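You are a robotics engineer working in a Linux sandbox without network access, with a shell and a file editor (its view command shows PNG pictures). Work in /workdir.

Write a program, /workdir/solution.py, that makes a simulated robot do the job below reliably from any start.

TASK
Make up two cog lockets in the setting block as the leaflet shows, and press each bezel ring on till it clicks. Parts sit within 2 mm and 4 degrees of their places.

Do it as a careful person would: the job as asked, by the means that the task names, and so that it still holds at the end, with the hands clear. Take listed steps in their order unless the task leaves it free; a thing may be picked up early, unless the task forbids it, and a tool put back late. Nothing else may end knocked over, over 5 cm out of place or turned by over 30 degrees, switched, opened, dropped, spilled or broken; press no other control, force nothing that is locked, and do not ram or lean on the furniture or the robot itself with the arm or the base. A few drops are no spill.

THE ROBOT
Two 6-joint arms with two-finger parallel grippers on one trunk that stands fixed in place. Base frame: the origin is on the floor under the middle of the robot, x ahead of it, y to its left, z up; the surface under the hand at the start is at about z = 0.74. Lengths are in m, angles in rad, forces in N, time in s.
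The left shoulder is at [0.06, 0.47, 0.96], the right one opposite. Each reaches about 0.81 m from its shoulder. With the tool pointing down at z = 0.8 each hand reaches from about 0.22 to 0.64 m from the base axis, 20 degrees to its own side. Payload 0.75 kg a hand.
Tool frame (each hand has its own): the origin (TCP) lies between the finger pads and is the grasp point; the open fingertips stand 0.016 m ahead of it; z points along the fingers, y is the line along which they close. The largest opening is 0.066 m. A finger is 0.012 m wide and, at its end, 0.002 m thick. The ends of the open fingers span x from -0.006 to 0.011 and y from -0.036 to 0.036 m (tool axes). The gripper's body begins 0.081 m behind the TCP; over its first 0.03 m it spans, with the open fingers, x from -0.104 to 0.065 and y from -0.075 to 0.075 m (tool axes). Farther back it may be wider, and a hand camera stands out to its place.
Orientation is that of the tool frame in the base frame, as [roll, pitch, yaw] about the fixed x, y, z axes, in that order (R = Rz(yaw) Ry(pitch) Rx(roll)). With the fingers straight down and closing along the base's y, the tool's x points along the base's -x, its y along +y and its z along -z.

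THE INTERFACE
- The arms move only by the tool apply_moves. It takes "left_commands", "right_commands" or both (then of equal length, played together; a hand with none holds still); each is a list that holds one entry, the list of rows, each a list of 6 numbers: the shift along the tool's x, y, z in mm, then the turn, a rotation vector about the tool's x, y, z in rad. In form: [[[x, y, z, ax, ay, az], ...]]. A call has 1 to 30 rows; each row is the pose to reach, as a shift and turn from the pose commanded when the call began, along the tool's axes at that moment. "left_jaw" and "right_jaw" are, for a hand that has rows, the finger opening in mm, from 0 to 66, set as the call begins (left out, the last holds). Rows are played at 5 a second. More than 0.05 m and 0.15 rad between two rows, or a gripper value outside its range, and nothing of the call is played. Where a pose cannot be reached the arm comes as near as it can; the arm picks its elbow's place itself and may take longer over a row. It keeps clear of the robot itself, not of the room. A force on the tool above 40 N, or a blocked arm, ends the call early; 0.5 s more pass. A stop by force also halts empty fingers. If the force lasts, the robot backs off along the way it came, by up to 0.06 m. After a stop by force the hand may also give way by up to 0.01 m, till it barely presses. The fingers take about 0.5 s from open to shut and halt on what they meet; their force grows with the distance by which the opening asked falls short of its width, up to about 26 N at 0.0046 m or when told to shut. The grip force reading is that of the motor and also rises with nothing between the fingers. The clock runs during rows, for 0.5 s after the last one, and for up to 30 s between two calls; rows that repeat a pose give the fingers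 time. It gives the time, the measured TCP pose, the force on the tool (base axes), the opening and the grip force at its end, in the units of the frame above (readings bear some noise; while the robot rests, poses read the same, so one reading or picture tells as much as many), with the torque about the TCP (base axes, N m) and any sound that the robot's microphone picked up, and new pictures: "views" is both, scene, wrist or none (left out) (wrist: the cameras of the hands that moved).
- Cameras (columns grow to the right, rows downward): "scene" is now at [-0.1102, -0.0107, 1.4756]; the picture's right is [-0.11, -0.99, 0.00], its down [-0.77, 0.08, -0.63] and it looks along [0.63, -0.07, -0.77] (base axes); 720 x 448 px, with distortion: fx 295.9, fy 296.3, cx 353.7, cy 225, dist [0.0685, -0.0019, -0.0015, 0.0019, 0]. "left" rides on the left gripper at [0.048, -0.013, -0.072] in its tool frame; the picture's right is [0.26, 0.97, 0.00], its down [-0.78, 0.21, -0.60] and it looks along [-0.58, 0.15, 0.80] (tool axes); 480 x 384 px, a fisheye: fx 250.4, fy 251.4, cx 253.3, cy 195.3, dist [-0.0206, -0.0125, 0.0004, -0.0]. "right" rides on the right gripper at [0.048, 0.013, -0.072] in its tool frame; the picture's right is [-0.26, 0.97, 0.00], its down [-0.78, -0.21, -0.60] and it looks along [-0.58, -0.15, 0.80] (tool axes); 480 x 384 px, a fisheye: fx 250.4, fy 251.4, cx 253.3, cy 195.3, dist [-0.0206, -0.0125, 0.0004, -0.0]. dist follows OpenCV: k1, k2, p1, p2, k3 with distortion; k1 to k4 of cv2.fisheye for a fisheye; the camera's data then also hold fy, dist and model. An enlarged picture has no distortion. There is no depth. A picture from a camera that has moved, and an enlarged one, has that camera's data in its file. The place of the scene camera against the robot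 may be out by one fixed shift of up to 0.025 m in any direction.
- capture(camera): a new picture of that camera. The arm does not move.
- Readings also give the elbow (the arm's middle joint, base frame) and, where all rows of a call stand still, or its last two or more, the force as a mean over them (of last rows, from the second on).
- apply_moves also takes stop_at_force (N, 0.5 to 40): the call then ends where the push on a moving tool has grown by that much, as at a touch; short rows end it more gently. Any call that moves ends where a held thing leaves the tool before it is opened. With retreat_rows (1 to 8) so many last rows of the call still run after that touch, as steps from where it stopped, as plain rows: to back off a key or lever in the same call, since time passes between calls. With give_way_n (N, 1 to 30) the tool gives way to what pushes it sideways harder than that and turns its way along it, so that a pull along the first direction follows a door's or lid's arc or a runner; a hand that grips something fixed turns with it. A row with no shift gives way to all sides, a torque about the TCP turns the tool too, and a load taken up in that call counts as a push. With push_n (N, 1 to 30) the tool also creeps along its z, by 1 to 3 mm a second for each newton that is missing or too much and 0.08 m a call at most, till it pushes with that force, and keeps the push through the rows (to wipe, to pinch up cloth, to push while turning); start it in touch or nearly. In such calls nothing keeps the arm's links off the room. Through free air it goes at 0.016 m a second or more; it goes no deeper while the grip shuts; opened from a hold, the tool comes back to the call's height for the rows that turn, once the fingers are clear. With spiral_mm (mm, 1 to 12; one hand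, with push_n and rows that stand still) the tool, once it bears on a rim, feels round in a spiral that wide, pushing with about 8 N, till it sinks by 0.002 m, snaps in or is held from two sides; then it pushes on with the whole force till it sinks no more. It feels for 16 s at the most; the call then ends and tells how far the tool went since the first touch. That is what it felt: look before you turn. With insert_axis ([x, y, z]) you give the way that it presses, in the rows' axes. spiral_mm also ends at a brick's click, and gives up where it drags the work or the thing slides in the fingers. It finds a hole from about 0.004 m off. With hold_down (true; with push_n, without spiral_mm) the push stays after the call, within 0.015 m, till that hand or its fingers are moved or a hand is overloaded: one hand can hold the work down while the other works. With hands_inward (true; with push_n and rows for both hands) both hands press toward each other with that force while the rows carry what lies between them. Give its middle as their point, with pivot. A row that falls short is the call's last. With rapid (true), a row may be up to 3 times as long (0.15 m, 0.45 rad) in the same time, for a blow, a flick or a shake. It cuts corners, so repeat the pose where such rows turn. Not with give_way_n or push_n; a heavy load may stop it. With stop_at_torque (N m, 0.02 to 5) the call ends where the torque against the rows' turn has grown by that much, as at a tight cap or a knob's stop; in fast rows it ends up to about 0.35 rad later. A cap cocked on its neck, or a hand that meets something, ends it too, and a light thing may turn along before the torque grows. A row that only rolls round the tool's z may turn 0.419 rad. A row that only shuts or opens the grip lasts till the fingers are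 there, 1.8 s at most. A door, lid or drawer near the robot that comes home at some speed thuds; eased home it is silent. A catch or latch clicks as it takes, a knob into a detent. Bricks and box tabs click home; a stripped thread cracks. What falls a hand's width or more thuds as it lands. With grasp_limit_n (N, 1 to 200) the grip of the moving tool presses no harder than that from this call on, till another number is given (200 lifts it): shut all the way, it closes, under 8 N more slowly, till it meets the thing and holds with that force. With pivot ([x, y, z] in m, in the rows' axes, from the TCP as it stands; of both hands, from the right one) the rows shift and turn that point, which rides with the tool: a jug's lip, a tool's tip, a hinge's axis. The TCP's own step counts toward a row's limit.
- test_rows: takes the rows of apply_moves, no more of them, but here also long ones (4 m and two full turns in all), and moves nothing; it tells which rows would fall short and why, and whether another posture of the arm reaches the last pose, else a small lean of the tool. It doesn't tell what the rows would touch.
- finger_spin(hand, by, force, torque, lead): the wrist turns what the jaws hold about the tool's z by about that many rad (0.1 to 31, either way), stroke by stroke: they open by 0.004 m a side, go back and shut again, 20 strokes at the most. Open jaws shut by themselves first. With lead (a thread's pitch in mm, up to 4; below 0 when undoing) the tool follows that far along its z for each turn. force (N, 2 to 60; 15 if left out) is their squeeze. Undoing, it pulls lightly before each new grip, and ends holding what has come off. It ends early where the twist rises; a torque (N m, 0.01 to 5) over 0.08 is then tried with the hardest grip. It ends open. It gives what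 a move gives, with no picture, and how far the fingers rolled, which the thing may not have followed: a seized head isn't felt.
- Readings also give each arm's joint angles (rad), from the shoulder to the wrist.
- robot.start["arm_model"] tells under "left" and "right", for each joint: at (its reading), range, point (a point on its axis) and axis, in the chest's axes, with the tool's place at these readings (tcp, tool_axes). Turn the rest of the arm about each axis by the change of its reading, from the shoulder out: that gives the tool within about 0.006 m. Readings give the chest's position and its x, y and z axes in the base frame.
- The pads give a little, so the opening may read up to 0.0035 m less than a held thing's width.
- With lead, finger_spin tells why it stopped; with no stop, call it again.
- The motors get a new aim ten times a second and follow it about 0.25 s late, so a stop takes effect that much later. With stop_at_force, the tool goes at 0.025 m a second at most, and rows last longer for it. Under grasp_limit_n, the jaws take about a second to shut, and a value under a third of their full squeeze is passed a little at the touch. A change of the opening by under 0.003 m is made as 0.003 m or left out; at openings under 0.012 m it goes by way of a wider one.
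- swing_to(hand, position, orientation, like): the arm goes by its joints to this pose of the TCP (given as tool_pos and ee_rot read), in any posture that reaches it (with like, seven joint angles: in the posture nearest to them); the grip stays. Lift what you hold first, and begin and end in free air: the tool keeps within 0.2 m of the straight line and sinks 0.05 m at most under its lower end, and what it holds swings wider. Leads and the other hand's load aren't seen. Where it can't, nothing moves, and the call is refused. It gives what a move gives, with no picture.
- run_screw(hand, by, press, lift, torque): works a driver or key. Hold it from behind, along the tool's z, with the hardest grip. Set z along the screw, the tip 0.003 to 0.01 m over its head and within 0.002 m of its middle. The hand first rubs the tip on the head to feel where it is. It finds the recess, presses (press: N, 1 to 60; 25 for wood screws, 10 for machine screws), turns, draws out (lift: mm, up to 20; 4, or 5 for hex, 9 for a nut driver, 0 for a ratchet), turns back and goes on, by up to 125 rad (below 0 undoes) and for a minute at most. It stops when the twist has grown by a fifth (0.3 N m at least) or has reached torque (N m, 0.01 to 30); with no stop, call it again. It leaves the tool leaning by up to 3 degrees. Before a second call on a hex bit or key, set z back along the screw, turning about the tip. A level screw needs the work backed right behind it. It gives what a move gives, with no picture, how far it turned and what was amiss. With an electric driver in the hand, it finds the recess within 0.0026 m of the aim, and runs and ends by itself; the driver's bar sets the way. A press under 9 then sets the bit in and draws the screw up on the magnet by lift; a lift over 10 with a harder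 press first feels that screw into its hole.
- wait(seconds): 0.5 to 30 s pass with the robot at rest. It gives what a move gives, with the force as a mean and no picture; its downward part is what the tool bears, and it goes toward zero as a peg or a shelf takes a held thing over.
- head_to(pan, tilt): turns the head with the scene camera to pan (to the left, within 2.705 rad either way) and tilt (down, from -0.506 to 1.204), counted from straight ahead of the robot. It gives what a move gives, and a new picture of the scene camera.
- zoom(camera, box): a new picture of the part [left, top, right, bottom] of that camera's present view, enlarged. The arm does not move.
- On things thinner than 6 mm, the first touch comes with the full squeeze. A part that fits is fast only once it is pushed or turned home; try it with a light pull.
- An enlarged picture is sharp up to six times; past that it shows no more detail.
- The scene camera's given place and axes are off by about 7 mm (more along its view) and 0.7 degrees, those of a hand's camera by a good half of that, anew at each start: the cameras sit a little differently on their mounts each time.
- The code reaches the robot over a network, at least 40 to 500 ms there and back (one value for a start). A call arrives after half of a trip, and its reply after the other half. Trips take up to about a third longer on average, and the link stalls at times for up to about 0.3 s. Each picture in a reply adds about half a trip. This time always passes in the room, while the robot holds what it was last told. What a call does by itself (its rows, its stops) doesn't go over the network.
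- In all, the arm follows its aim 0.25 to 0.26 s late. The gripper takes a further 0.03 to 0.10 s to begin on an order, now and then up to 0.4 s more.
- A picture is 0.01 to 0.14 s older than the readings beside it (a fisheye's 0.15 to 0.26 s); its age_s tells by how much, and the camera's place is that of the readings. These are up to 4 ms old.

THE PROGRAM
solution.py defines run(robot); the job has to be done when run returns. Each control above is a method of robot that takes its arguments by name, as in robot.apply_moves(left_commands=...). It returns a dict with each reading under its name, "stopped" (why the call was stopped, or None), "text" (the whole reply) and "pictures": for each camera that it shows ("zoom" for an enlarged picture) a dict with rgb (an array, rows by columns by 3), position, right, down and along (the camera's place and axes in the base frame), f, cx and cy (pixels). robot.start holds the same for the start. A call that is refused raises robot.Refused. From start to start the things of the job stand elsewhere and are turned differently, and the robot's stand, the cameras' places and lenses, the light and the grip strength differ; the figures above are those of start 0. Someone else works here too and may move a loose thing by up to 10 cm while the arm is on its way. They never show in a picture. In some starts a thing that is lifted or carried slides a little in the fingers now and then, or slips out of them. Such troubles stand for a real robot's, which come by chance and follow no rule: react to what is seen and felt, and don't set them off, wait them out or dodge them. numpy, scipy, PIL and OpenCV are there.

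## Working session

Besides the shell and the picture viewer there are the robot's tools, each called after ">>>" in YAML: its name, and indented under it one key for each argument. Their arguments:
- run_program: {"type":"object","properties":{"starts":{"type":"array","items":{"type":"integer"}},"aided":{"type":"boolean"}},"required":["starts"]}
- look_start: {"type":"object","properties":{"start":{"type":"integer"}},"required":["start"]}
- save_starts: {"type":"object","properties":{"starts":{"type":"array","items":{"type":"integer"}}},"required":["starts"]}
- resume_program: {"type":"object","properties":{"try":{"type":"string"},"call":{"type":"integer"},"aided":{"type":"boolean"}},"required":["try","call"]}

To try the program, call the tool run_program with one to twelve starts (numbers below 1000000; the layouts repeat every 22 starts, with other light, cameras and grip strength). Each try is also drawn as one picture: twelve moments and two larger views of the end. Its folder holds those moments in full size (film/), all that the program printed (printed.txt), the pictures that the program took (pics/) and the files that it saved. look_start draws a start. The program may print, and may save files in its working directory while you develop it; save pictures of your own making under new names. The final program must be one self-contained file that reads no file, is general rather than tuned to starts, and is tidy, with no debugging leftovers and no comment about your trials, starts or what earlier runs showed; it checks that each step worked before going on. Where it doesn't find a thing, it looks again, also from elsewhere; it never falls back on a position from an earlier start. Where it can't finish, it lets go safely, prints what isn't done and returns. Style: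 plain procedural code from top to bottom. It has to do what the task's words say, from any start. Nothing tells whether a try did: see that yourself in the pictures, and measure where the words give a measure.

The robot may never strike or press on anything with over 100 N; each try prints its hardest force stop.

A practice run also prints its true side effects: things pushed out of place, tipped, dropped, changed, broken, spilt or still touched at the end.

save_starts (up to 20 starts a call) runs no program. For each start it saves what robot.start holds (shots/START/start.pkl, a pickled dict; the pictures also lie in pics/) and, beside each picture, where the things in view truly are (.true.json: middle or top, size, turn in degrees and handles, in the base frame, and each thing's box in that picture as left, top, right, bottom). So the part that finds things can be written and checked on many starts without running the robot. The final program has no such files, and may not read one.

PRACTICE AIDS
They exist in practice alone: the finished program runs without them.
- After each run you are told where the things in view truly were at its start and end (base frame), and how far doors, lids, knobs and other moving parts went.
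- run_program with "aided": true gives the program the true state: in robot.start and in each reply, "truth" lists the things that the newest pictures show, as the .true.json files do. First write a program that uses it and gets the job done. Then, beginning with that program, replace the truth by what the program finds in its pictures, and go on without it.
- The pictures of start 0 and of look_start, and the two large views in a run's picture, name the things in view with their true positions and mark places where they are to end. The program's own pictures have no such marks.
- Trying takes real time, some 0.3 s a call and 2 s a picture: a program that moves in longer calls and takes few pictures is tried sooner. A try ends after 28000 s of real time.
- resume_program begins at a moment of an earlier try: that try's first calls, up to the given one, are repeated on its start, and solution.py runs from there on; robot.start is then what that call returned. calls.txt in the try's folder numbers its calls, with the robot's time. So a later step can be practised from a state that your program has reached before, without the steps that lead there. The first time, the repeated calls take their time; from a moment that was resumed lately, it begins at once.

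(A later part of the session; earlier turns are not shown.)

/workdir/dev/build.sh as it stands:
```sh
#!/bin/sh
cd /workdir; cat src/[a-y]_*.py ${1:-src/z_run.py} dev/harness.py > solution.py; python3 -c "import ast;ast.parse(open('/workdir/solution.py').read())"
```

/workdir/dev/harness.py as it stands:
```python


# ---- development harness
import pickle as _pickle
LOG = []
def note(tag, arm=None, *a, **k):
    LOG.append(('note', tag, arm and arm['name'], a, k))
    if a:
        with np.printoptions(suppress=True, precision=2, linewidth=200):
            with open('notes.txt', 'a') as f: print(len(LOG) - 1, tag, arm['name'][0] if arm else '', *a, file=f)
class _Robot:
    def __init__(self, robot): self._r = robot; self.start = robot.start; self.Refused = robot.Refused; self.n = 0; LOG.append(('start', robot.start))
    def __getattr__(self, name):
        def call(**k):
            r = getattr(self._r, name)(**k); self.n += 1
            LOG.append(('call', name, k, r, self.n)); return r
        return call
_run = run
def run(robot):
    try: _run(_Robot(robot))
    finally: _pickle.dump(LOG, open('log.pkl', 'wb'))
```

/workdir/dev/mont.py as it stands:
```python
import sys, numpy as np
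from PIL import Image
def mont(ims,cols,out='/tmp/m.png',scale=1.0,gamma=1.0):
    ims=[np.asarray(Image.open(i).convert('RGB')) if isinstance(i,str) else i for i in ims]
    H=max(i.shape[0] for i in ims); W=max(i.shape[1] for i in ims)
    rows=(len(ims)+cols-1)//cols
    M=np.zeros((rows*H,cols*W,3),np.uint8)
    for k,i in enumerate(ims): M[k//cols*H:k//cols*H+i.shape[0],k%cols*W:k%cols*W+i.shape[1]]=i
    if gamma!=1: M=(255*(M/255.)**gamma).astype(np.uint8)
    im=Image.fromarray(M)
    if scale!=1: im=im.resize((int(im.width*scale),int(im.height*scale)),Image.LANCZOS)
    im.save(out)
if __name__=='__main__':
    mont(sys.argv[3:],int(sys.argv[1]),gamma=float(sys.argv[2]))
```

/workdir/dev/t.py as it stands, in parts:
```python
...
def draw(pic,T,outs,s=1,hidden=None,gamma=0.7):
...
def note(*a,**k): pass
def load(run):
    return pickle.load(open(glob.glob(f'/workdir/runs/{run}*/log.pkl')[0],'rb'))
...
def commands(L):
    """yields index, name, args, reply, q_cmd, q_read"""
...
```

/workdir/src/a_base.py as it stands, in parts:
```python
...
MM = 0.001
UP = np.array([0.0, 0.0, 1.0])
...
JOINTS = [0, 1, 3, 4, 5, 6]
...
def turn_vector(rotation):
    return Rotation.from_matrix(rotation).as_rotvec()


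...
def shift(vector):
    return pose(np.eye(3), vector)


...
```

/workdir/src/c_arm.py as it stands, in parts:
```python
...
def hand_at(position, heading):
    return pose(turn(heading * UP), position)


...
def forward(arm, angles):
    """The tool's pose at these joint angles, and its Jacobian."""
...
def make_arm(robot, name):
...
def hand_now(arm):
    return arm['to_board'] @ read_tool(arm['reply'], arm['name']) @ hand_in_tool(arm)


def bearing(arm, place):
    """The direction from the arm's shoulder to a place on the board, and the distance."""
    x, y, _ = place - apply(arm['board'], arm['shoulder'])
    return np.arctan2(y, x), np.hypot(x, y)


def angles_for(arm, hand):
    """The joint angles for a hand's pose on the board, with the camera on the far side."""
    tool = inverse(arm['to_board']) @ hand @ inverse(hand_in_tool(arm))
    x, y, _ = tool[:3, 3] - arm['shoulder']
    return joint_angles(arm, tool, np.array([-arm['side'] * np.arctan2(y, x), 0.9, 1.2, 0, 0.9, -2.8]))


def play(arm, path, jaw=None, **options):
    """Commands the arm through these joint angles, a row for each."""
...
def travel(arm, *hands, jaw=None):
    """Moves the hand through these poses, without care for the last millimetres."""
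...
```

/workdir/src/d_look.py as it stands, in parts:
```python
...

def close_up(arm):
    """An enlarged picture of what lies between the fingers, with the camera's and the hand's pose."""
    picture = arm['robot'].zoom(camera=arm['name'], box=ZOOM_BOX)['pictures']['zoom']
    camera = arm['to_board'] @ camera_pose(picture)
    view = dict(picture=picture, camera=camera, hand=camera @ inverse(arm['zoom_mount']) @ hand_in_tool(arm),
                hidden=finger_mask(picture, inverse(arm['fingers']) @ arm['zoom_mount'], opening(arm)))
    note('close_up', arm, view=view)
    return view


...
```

```bash
cd /workdir && cat > dev/t7.py <<'E'
exec(open('/workdir/dev/t.py').read())
L=load(sys.argv[1]); a0,a1=int(sys.argv[2]),int(sys.argv[3]); last={}
f=lambda v,k='%5.0f':' '.join(k%x for x in v)
for i,n,a,r,qc,q,arm in commands(L):
    raw=np.array(r[n+'_joint angles'])[JOINTS]
    T,J=forward(arm,q); C=forward(arm,qc)[0]
    if a0<=i<a1:
        w=np.r_[r[n+'_contact_force'],r[n+'_moment']]
        print(i,'off',f((qc-raw)*1000,'%3.0f'),'| F',f(w[:3],'%5.1f'),'M',f(w[3:],'%5.2f'),'| tau',f(J.T@w,'%5.2f'),'| pos',f((T[:3,3]-C[:3,3])*1000,'%4.1f'),'rot',f(turn_vector(T[:3,:3]@C[:3,:3].T)*1000,'%3.0f'))
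E
python3 dev/t7.py 012_start1 18 90
```

```text
18 off  -0   2   3  -6  -3  -2 | F  -2.4  -1.2   0.4 M  0.05 -0.06 -0.02 | tau  0.15 -0.03  0.72  0.09  0.33  0.03 | pos  0.7  0.5  1.4 rot   5   1  -7
19 off  -0  -0   5   1  -5   0 | F  -1.8  -2.9   2.1 M  0.08 -0.05  0.12 | tau -0.59 -0.84  0.33 -0.15  0.33 -0.08 | pos  0.8 -0.3  1.2 rot  -3  -0  -1
20 off  -0  -0   5   4  -5  -2 | F  -1.2  -2.4   1.4 M  0.05 -0.09  0.09 | tau -0.58 -0.57  0.28 -0.16  0.26 -0.07 | pos  1.0 -0.4  1.1 rot  -4  -1  -1
21 off  -0  -0   5   7  -5  -5 | F  -1.1  -2.9   1.0 M  0.06 -0.08  0.11 | tau -0.79 -0.35  0.49 -0.19  0.35 -0.08 | pos  1.2 -0.6  1.2 rot  -5  -2  -2
22 off  -0  -0   5   9  -5  -8 | F  -0.6  -0.3   1.6 M -0.02 -0.05  0.08 | tau  0.12 -0.76 -0.33 -0.10 -0.06 -0.09 | pos  1.3 -0.6  1.2 rot  -4  -3  -3
23 off  -0  -0   5  12  -5 -10 | F  -1.0  -0.3   0.8 M  0.01 -0.03  0.04 | tau  0.19 -0.34  0.05 -0.00  0.05 -0.04 | pos  1.3 -0.7  1.2 rot  -5  -3  -4
24 off  -0  -0   5  15  -7 -13 | F   0.6  -1.1   1.1 M  0.01 -0.11  0.10 | tau -0.52 -0.63 -0.40 -0.24 -0.09 -0.10 | pos  1.4 -0.9  1.0 rot  -6  -4  -5
25 off  -0  -0   3  -2  -0   0 | F   0.8   1.5   0.8 M  0.04 -0.06 -0.04 | tau  0.36 -0.62 -0.88  0.04 -0.43  0.04 | pos  1.1  1.0  1.1 rot   4  -2  -2
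26 off  -0  -0   3  -0  -2  -3 | F  -0.5   0.1  -0.3 M  0.07 -0.10  0.01 | tau  0.19  0.06  0.10  0.04 -0.05  0.01 | pos  0.9  0.3  0.9 rot   2  -0  -3
27 off  -0  -0   3   3  -2  -5 | F  -0.4   0.2   1.1 M  0.03 -0.07 -0.01 | tau  0.18 -0.60 -0.37  0.01 -0.14  0.01 | pos  1.1  0.2  0.8 rot   2  -1  -4
28 off  -0  -0   3   6  -2  -8 | F   2.7   2.1   0.7 M -0.08  0.00  0.00 | tau  0.12 -0.63 -1.39 -0.12 -0.60 -0.04 | pos  1.2 -0.0  0.9 rot   0  -3  -5
29 off  -0  -0   3  -7  -2   8 | F   0.6   2.4  -1.4 M  0.08 -0.08 -0.07 | tau  0.75  0.40 -0.33  0.19 -0.39  0.08 | pos -0.0  0.6  0.5 rot   1   3   2
30 off  -0  -0   3  -6  -2   6 | F   0.1   1.1   0.2 M  0.07 -0.08 -0.02 | tau  0.41 -0.28 -0.43  0.08 -0.29  0.04 | pos  0.2  0.3  0.5 rot   0   2   1
31 off  -0  -0   3 -13  -5  10 | F  -1.8  -1.4  -0.8 M  0.08 -0.07 -0.07 | tau -0.14  0.51  0.97  0.11  0.38  0.08 | pos -0.8  0.3  0.2 rot   1   7  -1
32 off  -0  -0   3 -10  -5   7 | F   1.1   0.8   0.2 M  0.01  0.05 -0.06 | tau -0.04 -0.20 -0.51  0.04 -0.21  0.07 | pos -0.6  0.2  0.1 rot   2   7  -1
33 off  -0  -0   3  -7  -5   5 | F  -1.2  -0.7   0.5 M  0.08  0.01 -0.02 | tau  0.03 -0.16  0.28  0.09  0.15  0.05 | pos -0.4 -0.1  0.2 rot  -0   5  -3
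34 off  -0  -0   3 -10  -5   7 | F  -3.8  -1.8   0.0 M  0.04 -0.05 -0.02 | tau  0.30  0.33  1.39  0.15  0.62  0.03 | pos -0.5  0.1  0.1 rot   0   6  -2
35 off  -0  -0   3 -13  -5  10 | F  -2.8  -1.5  -0.6 M  0.04 -0.03  0.00 | tau  0.17  0.55  1.26  0.12  0.53  0.01 | pos -0.6  0.2  0.2 rot   1   7  -2
36 off  -0  -0   3 -11  -7  13 | F  -1.3  -1.9   0.5 M  0.04  0.01  0.07 | tau -0.35 -0.06  0.59 -0.05  0.34 -0.04 | pos -0.3  0.2  0.1 rot  -1   5   1
37 off  -0  -0   5 -12  -7  13 | F  -1.6  -1.1   0.9 M -0.02 -0.04  0.09 | tau  0.08 -0.28  0.37 -0.07  0.23 -0.10 | pos -0.4  0.3  0.1 rot  -1   6   3
38 off  -0  -0   3 -15  -5  16 | F  -1.5   0.4   0.4 M -0.06  0.05 -0.01 | tau  0.58 -0.03  0.28  0.11  0.15 -0.01 | pos -0.6  0.6 -0.0 rot   1   7   3
39 off  -0  -0   5 -20  -7  19 | F  -1.2  -1.1  -0.2 M  0.03 -0.12  0.00 | tau -0.12  0.14  0.53 -0.02  0.21 -0.01 | pos -0.9  0.8 -0.1 rot   3   9   2
40 off  -0  -0   5 -23  -7  21 | F  -1.6  -0.7  -0.9 M  0.07 -0.06 -0.01 | tau  0.15  0.52  0.81  0.10  0.26  0.03 | pos -1.0  0.9 -0.1 rot   4  10   2
41 off  -0  -0   5 -16  -9  17 | F  -1.3  -1.5   0.5 M -0.07  0.06  0.02 | tau -0.24  0.03  0.61 -0.05  0.41 -0.04 | pos -0.5 -0.1 -0.2 rot  -1   9   4
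42 off  -0  -0   5  -8  -5  15 | F   0.8   0.9   0.6 M -0.06  0.13  0.03 | tau  0.18 -0.27 -0.48 -0.00 -0.15 -0.03 | pos  0.3  0.2  0.4 rot  -3   3   5
43 off  -0  -0   5 -11  -5  18 | F  -0.2  -1.0  -0.3 M  0.06 -0.06  0.07 | tau -0.29  0.14  0.28 -0.07  0.09 -0.04 | pos  0.1  0.4  0.4 rot  -3   4   5
44 off  -0  -0   5 -14  -5  20 | F   1.9   2.5  -1.0 M -0.07 -0.05  0.03 | tau  0.54  0.21 -0.73 -0.04 -0.48 -0.07 | pos -0.1  0.6  0.3 rot  -2   5   6
45 off  -0  -0   5 -17  -5  23 | F   0.8   2.0  -0.9 M -0.03 -0.02  0.06 | tau  0.67  0.28 -0.35  0.03 -0.31 -0.07 | pos -0.3  0.6  0.2 rot  -1   7   7
46 off  -0  -0   5  -4  -7   7 | F   1.1   0.0   0.5 M  0.00  0.06  0.09 | tau -0.22 -0.29 -0.43 -0.11 -0.14 -0.07 | pos  0.1 -0.5  0.1 rot  -5   3  -1
47 off  -0  -0   5  -7  -7   9 | F   1.1   0.1   0.1 M -0.03  0.05  0.08 | tau -0.18 -0.08 -0.31 -0.11 -0.11 -0.08 | pos -0.1 -0.3 -0.0 rot  -4   4   2
48 off  -0  -0   3 -10  -7  12 | F   1.3   1.0   0.8 M -0.06  0.03  0.05 | tau  0.10 -0.50 -0.78 -0.10 -0.30 -0.07 | pos -0.3 -0.1 -0.1 rot  -3   6   2
49 off  -0  -0   3 -13  -7  15 | F   1.1   0.1   0.8 M -0.04  0.03  0.07 | tau -0.19 -0.44 -0.55 -0.14 -0.16 -0.07 | pos -0.6  0.1 -0.3 rot  -3   7   3
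50 off  -0  -0   3 -16  -7  17 | F  -0.8  -0.9   0.8 M -0.02 -0.01  0.08 | tau -0.07 -0.28  0.15 -0.08  0.14 -0.08 | pos -0.8  0.2 -0.3 rot  -2   8   4
51 off  -0  -0   3 -21  -7  20 | F  -3.0  -2.0  -0.1 M  0.01 -0.02  0.00 | tau  0.00  0.37  1.28  0.08  0.60  0.00 | pos -1.1  0.5 -0.4 rot   0  10   1
52 off  -0  -0   5 -19  -7  23 | F  -2.2  -2.4   0.2 M  0.01  0.03  0.04 | tau -0.35  0.22  1.08 -0.00  0.58 -0.03 | pos -0.8  0.4 -0.4 rot  -2   8   5
53 off  -0  -0   5 -13  -9  14 | F  -1.5  -1.3  -0.1 M  0.09 -0.02  0.08 | tau -0.05  0.17  0.66  0.03  0.26 -0.03 | pos -0.5 -0.1 -0.2 rot  -3   8   1
54 off  -0  -0   5  -4  -8   7 | F   0.6   1.3   1.4 M -0.08  0.09  0.03 | tau  0.41 -0.70 -0.79 -0.02 -0.26 -0.05 | pos  0.3 -0.3  0.1 rot  -4   5   0
55 off  -0  -0   5  -4  -6   7 | F   0.8  -0.3   1.5 M -0.08  0.07  0.01 | tau -0.34 -0.69 -0.56 -0.13 -0.06 -0.03 | pos  0.4 -0.0  0.3 rot  -3   3   1
56 off  -0  -2   5  -3  -3   5 | F   1.0   1.0   2.5 M -0.09  0.09  0.04 | tau  0.18 -1.26 -1.20 -0.11 -0.34 -0.06 | pos  0.9  0.5  0.5 rot  -1   0   1
57 off  -0  -2   3  -3   1   5 | F   1.3   1.0   1.3 M -0.09  0.09  0.05 | tau  0.11 -0.68 -0.88 -0.11 -0.28 -0.07 | pos  1.1  0.8  0.6 rot   1  -1   2
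58 off  -0  -2   3  -8   3   5 | F   1.8   1.9  -0.1 M  0.03 -0.08 -0.01 | tau  0.28 -0.28 -0.96 -0.02 -0.54  0.01 | pos  0.9  1.3  0.5 rot   5   1   0
59 off  -0  -2   3 -10  -7   7 | F  -3.0  -2.8  -0.5 M  0.09 -0.10 -0.02 | tau -0.36  0.51  1.47  0.07  0.65  0.04 | pos -0.4 -0.2 -0.3 rot  -0   8  -3
60 off  -0  -2   3 -10  -5   7 | F  -1.6  -0.6   0.3 M  0.05  0.00 -0.06 | tau  0.13 -0.02  0.45  0.13  0.22  0.08 | pos -0.3  0.1 -0.2 rot   1   7  -3
61 off  -0  -2   3 -10  -3   7 | F  -1.4  -0.2  -0.2 M  0.05 -0.04 -0.05 | tau  0.25  0.16  0.44  0.13  0.14  0.06 | pos  0.0  0.4 -0.0 rot   3   5  -2
62 off  -0  -2   3 -10  -1   7 | F   2.5   3.4   0.4 M -0.07  0.10 -0.04 | tau  0.68 -0.47 -1.44  0.05 -0.68  0.02 | pos  0.2  0.8  0.1 rot   4   4  -2
63 off  -0  -2   3 -10   1   7 | F   2.2   2.9   0.2 M -0.04  0.10 -0.10 | tau  0.50 -0.33 -1.20  0.10 -0.57  0.08 | pos  0.3  1.0  0.2 rot   6   3  -1
64 off  -0  -2   3 -11  -9   8 | F  -3.9  -1.8  -0.9 M  0.08 -0.12  0.00 | tau  0.32  0.71  1.64  0.18  0.62  0.02 | pos -1.0 -0.5 -1.0 rot  -1  11  -4
65 off  -0  -2   3 -13  -7   8 | F  -1.9  -0.1  -1.0 M  0.02  0.01 -0.06 | tau  0.42  0.64  0.88  0.21  0.30  0.06 | pos -0.8 -0.1 -0.8 rot   1   9  -3
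66 off  -0  -2   3 -13  -5   8 | F  -1.3   0.1  -0.1 M -0.03  0.01 -0.05 | tau  0.35  0.17  0.41  0.12  0.17  0.03 | pos -0.5  0.1 -0.6 rot   2   8  -3
67 off  -0  -2   3 -13  -3   8 | F  -0.7  -0.1   0.1 M -0.02  0.00 -0.08 | tau  0.07  0.02  0.20  0.07  0.12  0.06 | pos -0.3  0.4 -0.5 rot   4   7  -2
68 off  -0  -2   3 -13  -5   8 | F  -0.6  -0.7   0.2 M -0.04  0.03 -0.04 | tau -0.17  0.04  0.30  0.01  0.21  0.02 | pos -0.4  0.1 -0.6 rot   2   8  -3
69 off  -0  -2   3 -13  -9   8 | F  -3.0  -2.0  -0.8 M  0.10 -0.10 -0.04 | tau -0.05  0.61  1.40  0.15  0.56  0.07 | pos -1.0 -0.4 -1.0 rot   0  11  -5
70 off  -0  -2   3 -13 -11   8 | F  -3.1  -2.0  -1.5 M  0.10 -0.07 -0.03 | tau -0.01  0.99  1.68  0.18  0.64  0.06 | pos -1.1 -0.6 -1.0 rot  -1  12  -6
71 off  -0  -2   5 -13 -13   8 | F  -2.3  -1.5  -0.3 M  0.08 -0.06 -0.04 | tau -0.03  0.32  0.97  0.12  0.41  0.06 | pos -1.2 -0.8 -1.1 rot  -3  14  -6
72 off  -0  -2   5 -17 -10  12 | F  -1.4   0.7  -0.5 M -0.07  0.05 -0.15 | tau  0.52  0.40  0.49  0.22  0.20  0.11 | pos -1.1  0.2 -0.6 rot  -0  12  -4
73 off  -0  -2   5 -17 -12  12 | F  -0.3  -0.1  -0.6 M -0.07  0.07 -0.11 | tau -0.07  0.42  0.40  0.08  0.22  0.08 | pos -1.2 -0.0 -0.6 rot  -1  11  -4
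74 off  -0  -2   5 -17 -14  12 | F  -0.8  -0.2   0.4 M -0.11  0.06 -0.11 | tau  0.03 -0.01  0.25  0.06  0.23  0.06 | pos -1.4 -0.3 -0.8 rot  -3  13  -5
75 off  -0  -2   1  -1   2   1 | F   1.9   1.2   0.6 M -0.05 -0.01  0.03 | tau  0.01 -0.49 -0.97 -0.13 -0.40 -0.05 | pos  0.8  0.2 -0.2 rot   1  -1  -0
76 off  -0  -2   1  -8  -2   3 | F   1.1   0.3  -0.4 M  0.14 -0.07 -0.01 | tau -0.19 -0.04 -0.38  0.01 -0.27  0.06 | pos -0.1 -0.3 -0.9 rot   2   5  -4
77 off  -0  -2   1  -8  -6   3 | F  -1.7  -1.2  -0.4 M  0.06 -0.08  0.00 | tau -0.03  0.30  0.77  0.05  0.30  0.02 | pos -0.5 -0.8 -1.1 rot  -0   7  -4
78 off  -0  -2   1  -8 -10   3 | F  -4.5  -3.5   0.2 M  0.11 -0.07 -0.01 | tau -0.23  0.33  1.83  0.14  0.86  0.05 | pos -0.7 -1.2 -1.4 rot  -1   8  -7
79 off  -0  -2   3 -11  -5   8 | F  -0.6  -0.3  -0.7 M -0.12  0.11 -0.10 | tau -0.06  0.57  0.63  0.08  0.35  0.05 | pos -0.2 -0.0 -0.6 rot   1   8  -4
80 off  -0  -2   3 -13  -7   8 | F  -1.8  -0.7  -0.1 M  0.03 -0.01 -0.09 | tau  0.12  0.20  0.66  0.15  0.30  0.09 | pos -0.4 -0.2 -0.8 rot   1  10  -4
81 off  -0  -2   3 -13  -9   8 | F  -3.1  -1.4   0.1 M  0.01 -0.02 -0.08 | tau  0.19  0.25  1.11  0.17  0.53  0.07 | pos -0.6 -0.4 -0.9 rot  -1  11  -4
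82 off  -0  -2   3 -13 -11   8 | F  -1.8  -0.3  -1.5 M  0.02 -0.02 -0.09 | tau  0.28  0.87  1.04  0.20  0.35  0.09 | pos -0.7 -0.8 -0.9 rot  -2  10  -5
83 off  -0  -2   3 -15 -13  12 | F  -4.7  -3.2  -0.3 M  0.09 -0.09 -0.04 | tau -0.07  0.57  1.98  0.17  0.89  0.06 | pos -1.0 -0.9 -1.1 rot  -4  13  -4
84 off  -0  -2   3   4  -4  -4 | F   3.4   0.0   0.9 M -0.11  0.11  0.03 | tau -0.91 -0.55 -1.10 -0.29 -0.28 -0.06 | pos  0.8 -0.6 -0.1 rot  -3   1  -4
85 off  -0  -2   3   4  -4  -4 | F   1.0   0.5   0.8 M -0.05 -0.05  0.05 | tau -0.02 -0.51 -0.66 -0.14 -0.25 -0.07 | pos  0.6 -0.9 -0.4 rot  -4  -0  -5
86 off  -0  -2   3   4 -10  -4 | F  -0.7  -1.7  -0.4 M  0.01 -0.10  0.10 | tau -0.42  0.26  0.60 -0.14  0.26 -0.10 | pos  0.1 -1.5 -0.8 rot  -7   5  -5
87 off  -0  -2   3   4 -12  -4 | F  -0.2  -1.4  -0.1 M  0.01 -0.04  0.10 | tau -0.43  0.11  0.35 -0.14  0.18 -0.09 | pos -0.1 -1.8 -0.9 rot  -8   6  -6
88 off   1  -2   3   3  -5  -4 | F   0.5   1.3   0.3 M -0.11  0.10 -0.10 | tau  0.31 -0.12 -0.37  0.07 -0.10  0.05 | pos  1.0 -1.0 -0.3 rot  -2   3  -5
89 off   2  -2   3   3  -1  -4 | F   4.5   2.9   0.2 M -0.01  0.11 -0.13 | tau -0.17 -0.51 -1.85 -0.01 -0.80  0.13 | pos  1.4 -0.9 -0.1 rot   1  -0  -3
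```

```bash
cd /workdir && cat > dev/x4.py <<'E'
def run(robot):
    name, at = 'right', (0, -0.09, 0.11)
    arm = make_arm(robot, name)
    arm['board'] = arm['to_board'] = shift([-0.482, 0.1, -0.74])
    place = np.array([-0.1, 0.25 * arm['side'], 0.2])
    P = hand_at(place, bearing(arm, place)[0] + 0.25 * arm['side'])
    travel(arm, P)
    arm['lean'] = 0.5
    H = hand_at(np.array(at), bearing(arm, np.array(at))[0] + 0.25 * arm['side'])
    travel(arm, shift(0.03 * UP) @ H)
    low, high = angles_for(arm, H), arm['command']
    play(arm, [low + s * (high - low) for s in (0.75, 0.52, 0.33, 0.18, 0.08, 0.02, 0, 0)])
    W = np.array([0, 0, 0, 0, 0, 0.06])
    for k in range(12): play(arm, [arm['command'] + W, arm['command']])
    for step in ([0, 0, 0, 3, 0, -2.7], [0, 0, 0, 0, 2, 0]):
        for sign, n in ((1, 10), (-1, 14)):
            for k in range(n):
                q = arm['command'] + sign * np.array(step) / 1000
                play(arm, [q + W, q])
    for k in range(10): play(arm, [arm['command'] + W, arm['command'], arm['command'], arm['command']])
    travel(arm, shift(0.05 * UP) @ P)
E
sh dev/build.sh dev/x4.py
```

```text
(no output)
```

>>> run_program:
  starts: [1]

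```text
start 1: the program ran to its end; ended at 124 s after 76 calls; force stops 0; side effects: none; picture: runs/013_start1/film.png
truly, at the start (base frame, m): locket case middle [0.471, 0.045, 0.765], turned -90.0 degrees; finished brass disc middle [0.467, 0.125, 0.761], turned -90.0 degrees; copper cog middle [0.579, -0.035, 0.762], turned -90.0 degrees; locket case middle [0.471, -0.245, 0.765], turned -90.0 degrees; finished brass disc middle [0.467, -0.325, 0.761], turned -90.0 degrees; copper cog middle [0.579, -0.165, 0.762], turned -90.0 degrees; domed lens middle [0.562, -0.245, 0.765], turned -90.0 degrees; bezel ring middle [0.562, 0.128, 0.764], turned -90.0 degrees; bezel ring middle [0.562, -0.328, 0.764], turned -90.0 degrees; setting block middle [0.482, -0.1, 0.762], turned -90.0 degrees; blue job board middle [0.517, -0.1, 0.752], turned -90.0 degrees
truly, at the end (base frame, m): locket case middle [0.471, 0.045, 0.765], turned -90.0 degrees; finished brass disc middle [0.467, 0.125, 0.761], turned -90.0 degrees; copper cog middle [0.579, -0.035, 0.762], turned -90.0 degrees; domed lens middle [0.562, 0.045, 0.765], turned -90.0 degrees; locket case middle [0.471, -0.245, 0.765], turned -90.0 degrees; finished brass disc middle [0.467, -0.325, 0.761], turned -90.0 degrees; copper cog middle [0.579, -0.165, 0.762], turned -90.0 degrees; domed lens middle [0.562, -0.245, 0.765], turned -90.0 degrees; bezel ring middle [0.562, 0.128, 0.764], turned -90.0 degrees; bezel ring middle [0.562, -0.328, 0.764], turned -90.0 degrees; setting block middle [0.482, -0.1, 0.762], turned -90.0 degrees; blue job board middle [0.517, -0.1, 0.752], turned -90.0 degrees; pendant box middle [0.372, -0.71, 0.749], turned -86.0 degrees; wax tin middle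 [0.462, -0.71, 0.748], turned -90.0 degrees
```

```bash
cd /workdir && python3 dev/t7.py 013_start1 5 300 | sed -E 's/\| F.*\| tau/| tau/'
```

```text
5 off   2   5  12 -14  -9  16 | tau -0.71 -1.90 -1.41 -0.32 -0.24 -0.09 | pos  2.5  0.9  5.1 rot   6  -2   2
6 off   2   2  10   3  -3 -12 | tau -0.26 -0.97 -1.13 -0.03 -0.28  0.09 | pos  3.6 -0.0  3.8 rot   7  -6 -14
7 off   2   2   7  -9  -3   4 | tau  0.34 -0.82  0.38  0.14  0.27  0.05 | pos  2.0  0.3  2.5 rot   6  -1  -6
8 off   2   2   7 -13  -2   5 | tau -0.21 -0.74 -0.26 -0.00 -0.05  0.06 | pos  1.9  0.8  2.5 rot  10   0  -6
9 off   2   2   7  -2  -5  -7 | tau -0.08 -0.41 -1.10  0.08 -0.41  0.16 | pos  2.1 -0.6  1.9 rot   7  -1 -11
10 off   2   2   5  -2  -9  -5 | tau  0.06 -0.60 -0.23  0.08 -0.01  0.09 | pos  1.4 -0.9  1.4 rot   1   1 -10
11 off   2   2   5  -0  -5 -12 | tau  0.19 -0.28 -1.38  0.11 -0.70  0.15 | pos  1.7 -0.6  1.6 rot   4   0 -14
12 off   2   2   3  -6 -10   0 | tau -0.01 -0.58  0.19  0.05  0.27  0.04 | pos -0.0 -1.2 -0.0 rot  -2   8  -8
13 off   2   2   3 -13  -7   2 | tau  0.38  0.19  1.21  0.22  0.56  0.07 | pos -0.1 -0.7  0.3 rot   4   8 -10
14 off   2   2   3 -11  -7   4 | tau -0.12 -0.32 -0.04  0.05  0.07  0.06 | pos -0.0 -0.9  0.3 rot   1   7  -6
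15 off   2  -0   3  -2  -5 -12 | tau -0.10 -0.80 -1.56  0.07 -0.56  0.17 | pos  0.7 -0.8  0.6 rot   5   3 -15
16 off   2  -0   1  -2  -2  -7 | tau -0.07 -0.01 -0.97  0.13 -0.57  0.19 | pos  0.4 -0.6  0.2 rot   4   3 -10
17 off   2  -0   1   3  -5 -16 | tau -0.22 -0.45 -0.53  0.10 -0.11  0.16 | pos  0.5 -1.6 -0.1 rot   2   3 -14
18 off   2  -0  -0  -1   2 -16 | tau -0.23 -0.45 -0.97  0.10 -0.35  0.17 | pos  0.8 -0.8  0.4 rot   8   1 -15
19 off   2  -0  -0  -7  -5  -5 | tau  0.14 -0.05  1.10  0.14  0.57  0.05 | pos -0.4 -0.9 -0.4 rot   3   8 -12
20 off   2  -0  -0  -2  -2 -10 | tau  0.12 -0.28  0.53  0.20  0.39  0.13 | pos  0.2 -0.7 -0.1 rot   4   3 -13
21 off   2  -0   1   1   2 -15 | tau -0.20 -1.01 -1.38  0.06 -0.43  0.16 | pos  0.9 -0.4  0.5 rot   7   0 -13
22 off   2  -0  -0  -6  -2   3 | tau  0.07 -0.23  0.32  0.13  0.14  0.08 | pos -0.1 -0.5 -0.2 rot   3   4  -4
23 off   2  -0   1  -5  -3  -5 | tau -0.12 -0.27  0.30  0.13  0.20  0.12 | pos -0.2 -1.1 -0.3 rot   3   7 -11
24 off  -0  -0   1  -4  -3  -5 | tau -0.34 -0.23 -0.27  0.12 -0.13  0.18 | pos  0.1 -0.9 -0.0 rot   3   4  -8
25 off  -0  -0   1  -4  -9  -2 | tau  0.24  0.31  1.33  0.24  0.71  0.12 | pos -0.6 -1.6 -0.8 rot  -2   9 -10
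26 off  -0  -0   1  -3  -7  -8 | tau  0.06 -0.19  0.31  0.19  0.17  0.14 | pos -0.2 -1.3 -0.4 rot   2   8 -13
27 off  -0  -0   1  -5  -3  -4 | tau -0.18  0.00  1.43  0.26  0.73  0.18 | pos  0.2 -0.5 -0.0 rot   2   5  -8
28 off  -0  -0   1  -3  -2  -6 | tau  0.13 -0.26 -0.14  0.15 -0.05  0.13 | pos  0.5 -0.3  0.3 rot   4   2 -10
29 off  -0  -0   1 -13  -7   7 | tau  0.05  0.82  1.54  0.18  0.60  0.09 | pos -0.7 -0.5 -0.5 rot   1   8  -4
30 off   2  -0   1 -13  -5   7 | tau  0.06 -0.11 -0.41  0.21 -0.16  0.21 | pos -0.4 -0.3 -0.2 rot   4   7  -3
31 off   2  -0   1  -9  -5   0 | tau  0.35  0.51  0.74  0.28  0.21  0.15 | pos -0.0 -0.8 -0.3 rot   3   7  -8
32 off   2  -0   1  -5  -2  -6 | tau -0.26 -0.12 -0.96  0.10 -0.41  0.18 | pos  0.5 -0.4  0.2 rot   5   4 -11
33 off   2  -0   1  -6  -3  -6 | tau  0.16 -0.28  0.10  0.18  0.15  0.14 | pos  0.2 -0.6  0.1 rot   4   5 -11
34 off   2  -0   1  -9  -5  -1 | tau -0.41  0.51  1.09  0.07  0.47  0.07 | pos -0.3 -0.7 -0.3 rot   2   7  -9
35 off   2  -0   1 -10  -5  -1 | tau  0.28 -0.03  0.96  0.29  0.45  0.17 | pos -0.3 -0.6 -0.4 rot   5   9 -11
36 off   2  -0   3  -1  -3  -7 | tau  0.08 -0.50 -0.31  0.07 -0.00  0.08 | pos  0.6 -0.6  0.1 rot   3   2  -9
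37 off   2  -0   1  -7  -3   0 | tau  0.07 -0.13 -0.08  0.07  0.02  0.04 | pos  0.1 -0.2 -0.1 rot   4   3  -6
38 off  -0  -0   1   4  -2 -18 | tau -0.35 -0.38 -0.92  0.09 -0.31  0.20 | pos  1.0 -0.5  0.1 rot   5   1 -15
39 off  -0  -0   1   1  -0 -11 | tau -0.00 -0.54 -0.94  0.09 -0.32  0.14 | pos  0.8 -0.2  0.0 rot   5   2 -12
40 off  -0  -0   1  -6  -3   1 | tau -0.00  0.59  0.32  0.12  0.12  0.11 | pos  0.1 -0.3 -0.3 rot   2   4  -4
41 off  -0  -0   1  -5  -7  -1 | tau  0.34  0.73  1.66  0.25  0.64  0.09 | pos -0.1 -1.2 -0.6 rot  -1   5  -7
42 off  -0  -0   3  -4  -5  -8 | tau -0.06  0.19  1.10  0.24  0.58  0.16 | pos  0.2 -0.9 -0.5 rot   4   5 -12
43 off  -0  -0   3  -4  -6 -10 | tau  0.08 -0.04  0.73  0.24  0.43  0.14 | pos  0.3 -0.9 -0.4 rot   4   6 -14
44 off  -0  -0   3 -18  -4  13 | tau  0.25  0.01  0.07  0.07 -0.00  0.02 | pos -0.7  0.5 -0.4 rot   5   9   0
45 off  -0  -0   3  -0  -1 -10 | tau -0.40  0.10  0.17  0.07  0.10  0.13 | pos  0.8 -0.3  0.2 rot   4   2 -10
46 off  -0  -0   3 -12  -6   1 | tau -0.49  0.12  0.04 -0.03  0.05  0.07 | pos -0.3  0.1 -0.3 rot   5   8  -9
47 off  -0  -0   3 -12  -5   4 | tau -0.06  0.47  0.76  0.19  0.26  0.12 | pos -0.3  0.0 -0.4 rot   3   7  -6
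48 off  -0  -0   3  -2  -3 -12 | tau -0.90 -0.64 -0.68 -0.04 -0.06  0.17 | pos  0.4 -0.1  0.1 rot   6   4 -13
49 off  -0  -0   3 -11 -12   2 | tau  0.15  0.45  1.74  0.22  0.78  0.08 | pos -1.0 -1.0 -0.7 rot  -2  12  -7
50 off  -0  -0   3  -2  -6  -8 | tau -0.13  0.12  0.34  0.10  0.20  0.10 | pos  0.3 -0.5  0.0 rot  -0   5 -10
51 off  -0  -0   3  -7  -4  -3 | tau -0.32  0.05  1.26  0.22  0.62  0.16 | pos  0.1  0.2  0.1 rot   4   6  -9
52 off  -0  -2   3  -7  -5  -1 | tau -0.11 -0.50 -0.43  0.06 -0.04  0.12 | pos  0.0  0.1 -0.2 rot   4   5  -7
53 off  -0  -2   3 -14  -5   6 | tau  0.23  0.01 -0.12  0.11 -0.16  0.08 | pos -0.3  0.6 -0.2 rot   5   9  -6
54 off  -0  -2   3   2  -2 -17 | tau  0.21 -0.48 -1.24  0.11 -0.58  0.13 | pos  0.6  0.1  0.2 rot   6   1 -15
55 off  -0  -2   3  -4  -4  -6 | tau  0.01  0.01 -0.11  0.06  0.02  0.07 | pos  0.0 -0.1 -0.2 rot   3   3  -9
56 off  -0  -2   3  -5  -4  -5 | tau  0.25  0.06  0.15  0.14  0.05  0.11 | pos -0.3 -0.1 -0.3 rot   3   6 -10
57 off  -0  -2   3  -4  -4  -6 | tau  0.57 -0.07  0.38  0.20  0.08  0.08 | pos -0.2 -0.3 -0.5 rot   2   5  -9
58 off  -0  -2   3  -4  -3  -5 | tau  0.11  0.18 -0.34  0.19 -0.17  0.17 | pos  0.1 -0.1 -0.4 rot   3   3  -8
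59 off  -0  -2   1 -11  -8   2 | tau  0.31  0.72  1.74  0.20  0.66  0.04 | pos -1.2 -0.6 -1.1 rot  -1  10  -8
60 off  -0  -2   3  -5  -3  -5 | tau -0.11 -0.57 -0.26  0.11  0.06  0.14 | pos -0.0 -0.2 -0.5 rot   3   5  -8
61 off  -0  -2   3  -0  -3 -13 | tau -0.29 -0.49 -0.46  0.12 -0.03  0.19 | pos  0.3 -0.5 -0.3 rot   4   4 -14
62 off  -0  -2   3  -0  -2 -12 | tau  0.26  0.30  0.17  0.26  0.01  0.18 | pos  0.4  0.1 -0.3 rot   4   2 -12
63 off  -0  -2   1   3  -2 -13 | tau  0.40  0.02 -1.40  0.04 -0.72  0.07 | pos  0.3 -0.3 -0.6 rot   3   3 -11
64 off  -0  -2  -0  -2  -2  -6 | tau  0.04  0.60  0.18  0.19 -0.09  0.15 | pos -0.4 -0.3 -1.0 rot   3   5  -8
65 off  -0  -2  -0  -2  -6 -10 | tau  0.05  0.20  0.80  0.22  0.33  0.15 | pos -0.5 -0.8 -1.3 rot   3   8 -12
66 off  -0  -2   1  -9  -6   6 | tau  0.33  0.41  1.13  0.19  0.44  0.07 | pos -0.9 -0.6 -1.4 rot  -2   8  -2
67 off  -0  -2   1  -2  -3  -8 | tau -0.09 -0.64 -0.62  0.10 -0.14  0.14 | pos -0.0 -0.3 -0.9 rot   4   5 -10
68 off  -0  -2   1   2  -1 -17 | tau -0.03 -0.48 -0.79  0.10 -0.22  0.15 | pos  0.4 -0.5 -0.9 rot   5   4 -14
69 off  -0  -2   1   3  -1 -17 | tau -0.04 -0.35 -1.27  0.10 -0.53  0.18 | pos  0.4 -0.6 -0.9 rot   4   3 -14
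70 off  -0  -2  -0  -4  -4  -8 | tau  0.30 -0.10 -0.31  0.24 -0.17  0.17 | pos -0.7 -0.5 -1.4 rot   1   9 -10
71 off  -0  -2  -0  -2  -3 -10 | tau  0.17 -0.51 -0.51  0.19 -0.12  0.16 | pos -0.5 -0.5 -1.3 rot   2   7 -10
72 off  -0  -2  -0  -5  -6   2 | tau  0.28 -0.55 -0.18  0.06  0.06  0.04 | pos -1.1 -0.7 -1.6 rot  -3   8  -4
73 off  -0  -2  -0  -7  -3  -3 | tau -0.01 -0.08 -0.49  0.15 -0.23  0.17 | pos -0.8 -0.1 -1.3 rot   2   7  -8
74 off  -0  -2  -0  -4  -1  -3 | tau  0.27  0.08 -0.35  0.05 -0.29  0.04 | pos -0.4 -0.0 -1.2 rot   2   5  -6
75 off  -0  -2  -0   3   1 -15 | tau -0.01 -0.24 -0.33  0.15 -0.03  0.17 | pos  0.1 -0.3 -1.0 rot   5   2 -12
76 off -15  -9   1   2   7  -9 | tau  0.63 -0.38 -2.23  0.09 -1.32 -0.01 | pos -0.2  5.7 -2.2 rot   5   2  10
```

```bash
cd /workdir && cat > dev/x4.py <<'E'
def run(robot):
    for name, at in (('right', (0, -0.09, 0.11)), ('left', (0, 0.05, 0.11))):
        arm = make_arm(robot, name)
        arm['board'] = arm['to_board'] = shift([-0.482, 0.1, -0.74])
        place = np.array([-0.1, 0.25 * arm['side'], 0.2])
        P = hand_at(place, bearing(arm, place)[0] + 0.25 * arm['side'])
        travel(arm, P)
        arm['lean'] = 0.5
        H = hand_at(np.array(at), bearing(arm, np.array(at))[0] + 0.25 * arm['side'])
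        travel(arm, shift(0.03 * UP) @ H)
        low = angles_for(arm, H); up = angles_for(arm, shift(MM * UP) @ H) - low
        for tag, zs, back in (('slow', (18, 18, 13, 9, 6, 4, 2, 1, 0), 0), ('slowback', (18, 18, 13, 9, 6, 4, 2, 1, 0, 0), 4), ('fast', (18, 18, 9, 0, 0), 0), ('fastback', (18, 18, 9, 0, 0), 4), ('crawl', (18, 18, 10, 5, 3, 2, 1.5, 1, 0.5, 0), 0)):
            out, jaws = [], []
            for k in range(9):
                play(arm, [low + z * up for z in zs] + ([low + back * up * [0, 1, 1, 0, 0, 0]] if back else []))
                out.append((hand_now(arm)[:3, 3] - H[:3, 3]) / MM)
                if k >= 5:
                    play(arm, [arm['command']] * 5, 0.04 + 0.005 * (k % 2))
                    jaws.append((hand_now(arm)[:3, 3] - H[:3, 3]) / MM - out[-1])
            note(tag, arm, np.mean(out[1:], 0), 'sd', np.std(out[1:], 0), 'jaw mean', np.mean(jaws, 0), 'rms', np.sqrt(np.mean(np.square(jaws), 0)))
        travel(arm, shift(0.05 * UP) @ P)
E
sh dev/build.sh dev/x4.py
```

```text
(no output)
```

>>> run_program:
  starts: [0,1,2]

```text
start 0: the program ran to its end; ended at 315 s after 140 calls; force stops 0; side effects: none; picture: runs/014_start0/film.png
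truly, at the start (base frame, m): locket case middle [0.471, 0.045, 0.765], turned -90.0 degrees; finished brass disc middle [0.467, 0.125, 0.761], turned -90.0 degrees; copper cog middle [0.579, -0.035, 0.762], turned -90.0 degrees; domed lens middle [0.562, 0.045, 0.765], turned -90.0 degrees; locket case middle [0.471, -0.245, 0.765], turned -90.0 degrees; finished brass disc middle [0.467, -0.325, 0.761], turned -90.0 degrees; copper cog middle [0.579, -0.165, 0.762], turned -90.0 degrees; domed lens middle [0.562, -0.245, 0.765], turned -90.0 degrees; bezel ring middle [0.562, 0.128, 0.764], turned -90.0 degrees; bezel ring middle [0.562, -0.328, 0.764], turned -90.0 degrees; setting block middle [0.482, -0.1, 0.762], turned -90.0 degrees; blue job board middle [0.517, -0.1, 0.752], turned -90.0 degrees; locket leaflet middle [0.768, -0.165, 0.873], turned -95.0 degrees
truly, at the end (base frame, m): locket case middle [0.471, 0.045, 0.765], turned -90.0 degrees; finished brass disc middle [0.467, 0.125, 0.761], turned -90.0 degrees; copper cog middle [0.579, -0.035, 0.762], turned -90.0 degrees; domed lens middle [0.562, 0.045, 0.765], turned -90.0 degrees; locket case middle [0.471, -0.245, 0.765], turned -90.0 degrees; finished brass disc middle [0.467, -0.325, 0.761], turned -90.0 degrees; copper cog middle [0.579, -0.165, 0.762], turned -90.0 degrees; domed lens middle [0.562, -0.245, 0.765], turned -90.0 degrees; bezel ring middle [0.562, 0.128, 0.764], turned -90.0 degrees; bezel ring middle [0.562, -0.328, 0.764], turned -90.0 degrees; setting block middle [0.482, -0.1, 0.762], turned -90.0 degrees; blue job board middle [0.517, -0.1, 0.752], turned -90.0 degrees; pendant box middle [0.372, -0.71, 0.749], turned -86.0 degrees

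start 1: the program ran to its end; ended at 360 s after 140 calls; force stops 0; side effects: none; picture: runs/014_start1/film.png
truly, at the start (base frame, m): locket case middle [0.471, 0.045, 0.765], turned -90.0 degrees; finished brass disc middle [0.467, 0.125, 0.761], turned -90.0 degrees; copper cog middle [0.579, -0.035, 0.762], turned -90.0 degrees; locket case middle [0.471, -0.245, 0.765], turned -90.0 degrees; finished brass disc middle [0.467, -0.325, 0.761], turned -90.0 degrees; copper cog middle [0.579, -0.165, 0.762], turned -90.0 degrees; domed lens middle [0.562, -0.245, 0.765], turned -90.0 degrees; bezel ring middle [0.562, 0.128, 0.764], turned -90.0 degrees; bezel ring middle [0.562, -0.328, 0.764], turned -90.0 degrees; setting block middle [0.482, -0.1, 0.762], turned -90.0 degrees; blue job board middle [0.517, -0.1, 0.752], turned -90.0 degrees
truly, at the end (base frame, m): locket case middle [0.471, 0.045, 0.765], turned -90.0 degrees; finished brass disc middle [0.467, 0.125, 0.761], turned -90.0 degrees; copper cog middle [0.579, -0.035, 0.762], turned -90.0 degrees; domed lens middle [0.562, 0.045, 0.765], turned -90.0 degrees; locket case middle [0.471, -0.245, 0.765], turned -90.0 degrees; finished brass disc middle [0.467, -0.325, 0.761], turned -90.0 degrees; copper cog middle [0.579, -0.165, 0.762], turned -90.0 degrees; domed lens middle [0.562, -0.245, 0.765], turned -90.0 degrees; bezel ring middle [0.562, 0.128, 0.764], turned -90.0 degrees; bezel ring middle [0.562, -0.328, 0.764], turned -90.0 degrees; setting block middle [0.482, -0.1, 0.762], turned -90.0 degrees; blue job board middle [0.517, -0.1, 0.752], turned -90.0 degrees; pendant box middle [0.372, -0.71, 0.749], turned -86.0 degrees; wax tin middle [0.462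, -0.71, 0.748], turned -90.0 degrees

start 2: the program ran to its end; ended at 339 s after 140 calls; force stops 0; side effects: none; picture: runs/014_start2/film.png
truly, at the start (base frame, m): locket case middle [0.471, 0.045, 0.765], turned -90.0 degrees; finished brass disc middle [0.467, 0.125, 0.761], turned -90.0 degrees; copper cog middle [0.579, -0.035, 0.762], turned -90.0 degrees; locket case middle [0.471, -0.245, 0.765], turned -90.0 degrees; finished brass disc middle [0.467, -0.325, 0.761], turned -90.0 degrees; copper cog middle [0.579, -0.165, 0.762], turned -90.0 degrees; domed lens middle [0.562, -0.245, 0.765], turned -90.0 degrees; bezel ring middle [0.562, 0.128, 0.764], turned -90.0 degrees; bezel ring middle [0.562, -0.328, 0.764], turned -90.0 degrees; setting block middle [0.482, -0.1, 0.762], turned -90.0 degrees; blue job board middle [0.517, -0.1, 0.752], turned -90.0 degrees
truly, at the end (base frame, m): locket case middle [0.471, 0.045, 0.765], turned -90.0 degrees; finished brass disc middle [0.467, 0.125, 0.761], turned -90.0 degrees; copper cog middle [0.579, -0.035, 0.762], turned -90.0 degrees; domed lens middle [0.562, 0.045, 0.765], turned -90.0 degrees; locket case middle [0.471, -0.245, 0.765], turned -90.0 degrees; finished brass disc middle [0.467, -0.325, 0.761], turned -90.0 degrees; copper cog middle [0.579, -0.165, 0.762], turned -90.0 degrees; domed lens middle [0.562, -0.245, 0.765], turned -90.0 degrees; bezel ring middle [0.562, 0.128, 0.764], turned -90.0 degrees; bezel ring middle [0.562, -0.328, 0.764], turned -90.0 degrees; setting block middle [0.482, -0.1, 0.762], turned -90.0 degrees; blue job board middle [0.517, -0.1, 0.752], turned -90.0 degrees; pendant box middle [0.372, -0.71, 0.749],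 turned -86.0 degrees; wax tin middle [0.462, -0.71, 0.748], turned -90.0 degrees
```

```bash
cd /workdir && for d in runs/014*; do echo $d; cat $d/notes.txt; done
```

```text
runs/014_start0
18 slow r [1.81 2.21 5.56] sd [0.33 0.37 0.47] jaw mean [ 0.17 -0.15 -0.89] rms [0.42 0.51 0.95]
32 slowback r [2.66 2.13 5.89] sd [0.31 0.39 0.54] jaw mean [-0.43 -0.01 -0.26] rms [0.69 0.51 0.35]
46 fast r [1.43 1.17 5.16] sd [0.32 0.41 0.62] jaw mean [-0.25 -0.02 -0.91] rms [0.38 1.07 1.17]
60 fastback r [1.89 1.58 5.74] sd [0.64 0.24 0.49] jaw mean [ 0.27 -0.08  0.13] rms [0.34 0.39 0.18]
74 crawl r [1.91 1.9  5.31] sd [0.3  0.46 0.41] jaw mean [-0.34 -0.26 -0.88] rms [0.37 0.31 0.88]
93 slow l [ 2.44 -0.33  3.49] sd [0.44 0.49 1.75] jaw mean [ 0.23  0.9  -0.99] rms [0.54 1.14 1.15]
107 slowback l [ 1.41 -1.22  2.  ] sd [0.69 0.91 1.9 ] jaw mean [0.09 0.03 0.02] rms [0.49 0.6  0.67]
121 fast l [ 0.41 -0.91  0.06] sd [0.72 0.95 3.23] jaw mean [-0.08  0.32 -1.36] rms [0.63 0.6  1.83]
135 fastback l [ 0.99 -2.1   1.15] sd [0.75 1.15 2.44] jaw mean [-0.3   0.84  0.17] rms [0.4  1.1  0.63]
149 crawl l [ 0.07 -1.53  0.11] sd [0.33 0.34 1.33] jaw mean [ 0.42  0.49 -0.08] rms [0.73 0.8  0.93]
runs/014_start1
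18 slow r [1.84 0.63 4.44] sd [1.15 0.37 0.93] jaw mean [ 0.18 -0.3  -0.56] rms [0.98 0.57 0.74]
32 slowback r [1.44 0.51 4.78] sd [0.9  0.37 0.94] jaw mean [ 0.2  -0.03 -0.03] rms [0.4  0.54 0.37]
46 fast r [1.84 1.79 5.18] sd [0.43 0.36 0.79] jaw mean [-0.33 -0.7  -1.03] rms [0.45 0.87 1.12]
60 fastback r [1.63 1.21 4.48] sd [0.78 0.51 0.68] jaw mean [-0.05 -0.05 -0.05] rms [0.55 0.31 0.28]
74 crawl r [0.74 1.12 3.72] sd [0.32 0.4  0.78] jaw mean [-0.09  0.08 -0.38] rms [0.41 0.75 0.43]
93 slow l [ 0.97 -1.23  3.02] sd [0.35 0.28 1.6 ] jaw mean [-0.25  0.22 -1.75] rms [0.31 0.46 2.17]
107 slowback l [ 0.58 -1.34  1.23] sd [0.59 0.4  0.84] jaw mean [ 0.84 -0.36  0.26] rms [1.12 0.58 0.4 ]
121 fast l [ 0.64 -2.2   2.16] sd [0.61 0.82 2.44] jaw mean [-0.31  0.59 -1.44] rms [0.55 0.89 1.63]
135 fastback l [ 0.37 -1.39  0.77] sd [0.57 0.5  1.85] jaw mean [ 0.53 -0.5  -0.24] rms [0.8  0.99 0.54]
149 crawl l [ 0.01 -1.98  1.87] sd [0.15 0.47 1.46] jaw mean [-0.37  0.32 -1.86] rms [0.51 0.57 2.1 ]
runs/014_start2
18 slow r [1.73 1.85 5.26] sd [0.47 0.38 0.35] jaw mean [-0.17 -0.35 -1.16] rms [0.57 0.76 1.2 ]
32 slowback r [1.98 2.57 5.12] sd [0.43 0.46 0.43] jaw mean [-0.19 -0.11 -0.21] rms [0.31 0.38 0.28]
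46 fast r [1.23 2.33 5.16] sd [0.35 0.38 0.69] jaw mean [ 0.02 -0.12 -0.72] rms [0.67 0.5  0.79]
60 fastback r [1.67 1.91 5.15] sd [0.64 0.66 0.51] jaw mean [0.55 0.45 0.36] rms [0.71 0.66 0.5 ]
74 crawl r [0.75 2.17 4.17] sd [0.42 0.41 0.7 ] jaw mean [ 0.29 -0.18 -0.52] rms [1.08 0.4  1.09]
93 slow l [3.12 0.75 2.55] sd [0.53 0.39 1.99] jaw mean [-0.45  0.36 -0.85] rms [0.56 0.92 1.  ]
107 slowback l [ 2.14 -0.25  1.55] sd [0.53 0.55 0.88] jaw mean [-0.38  0.03 -0.06] rms [0.55 0.45 0.31]
121 fast l [ 1.85 -0.47  1.54] sd [0.36 0.37 0.62] jaw mean [-0.48  0.14 -1.22] rms [0.5  0.61 1.8 ]
135 fastback l [ 1.46 -0.62  2.46] sd [0.65 0.75 1.14] jaw mean [ 0.42 -0.63 -0.59] rms [0.54 0.76 1.33]
149 crawl l [ 1.37 -0.38  1.29] sd [0.33 0.5  2.16] jaw mean [-0.11  0.25 -0.58] rms [0.22 0.4  1.6 ]
```

```bash
cd /workdir && cat > dev/t8.py <<'E'
exec(open('/workdir/dev/t.py').read())
from PIL import Image
L=load(sys.argv[1]); ims=[]
for i in map(int,sys.argv[3:]):
    j=i
    while not (L[j][0]=='note' and L[j][1]=='close_up'): j-=1
    v=L[j][4]['view']; outs=[]
    k=j+1
    while k<len(L) and L[k][0]=='note':
        if 'outline' in L[k][4]: outs.append(L[k][4]['outline'])
        k+=1
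    im=draw(v['picture'],v['camera'],outs if sys.argv[2]!='0' else [],s=1.4)
    cv2.putText(im,str(i),(5,25),0,0.8,(255,255,0),2); ims.append(im)
while len(ims)%3 and len(ims)>3: ims.append(ims[0]*0)
Image.fromarray(np.vstack([np.hstack(ims[i:i+3]) for i in range(0,len(ims),3)])).save('/tmp/m.png')
E
python3 dev/t8.py 007 0 94 106 311 323 516 528
```

```text
(no output)
```

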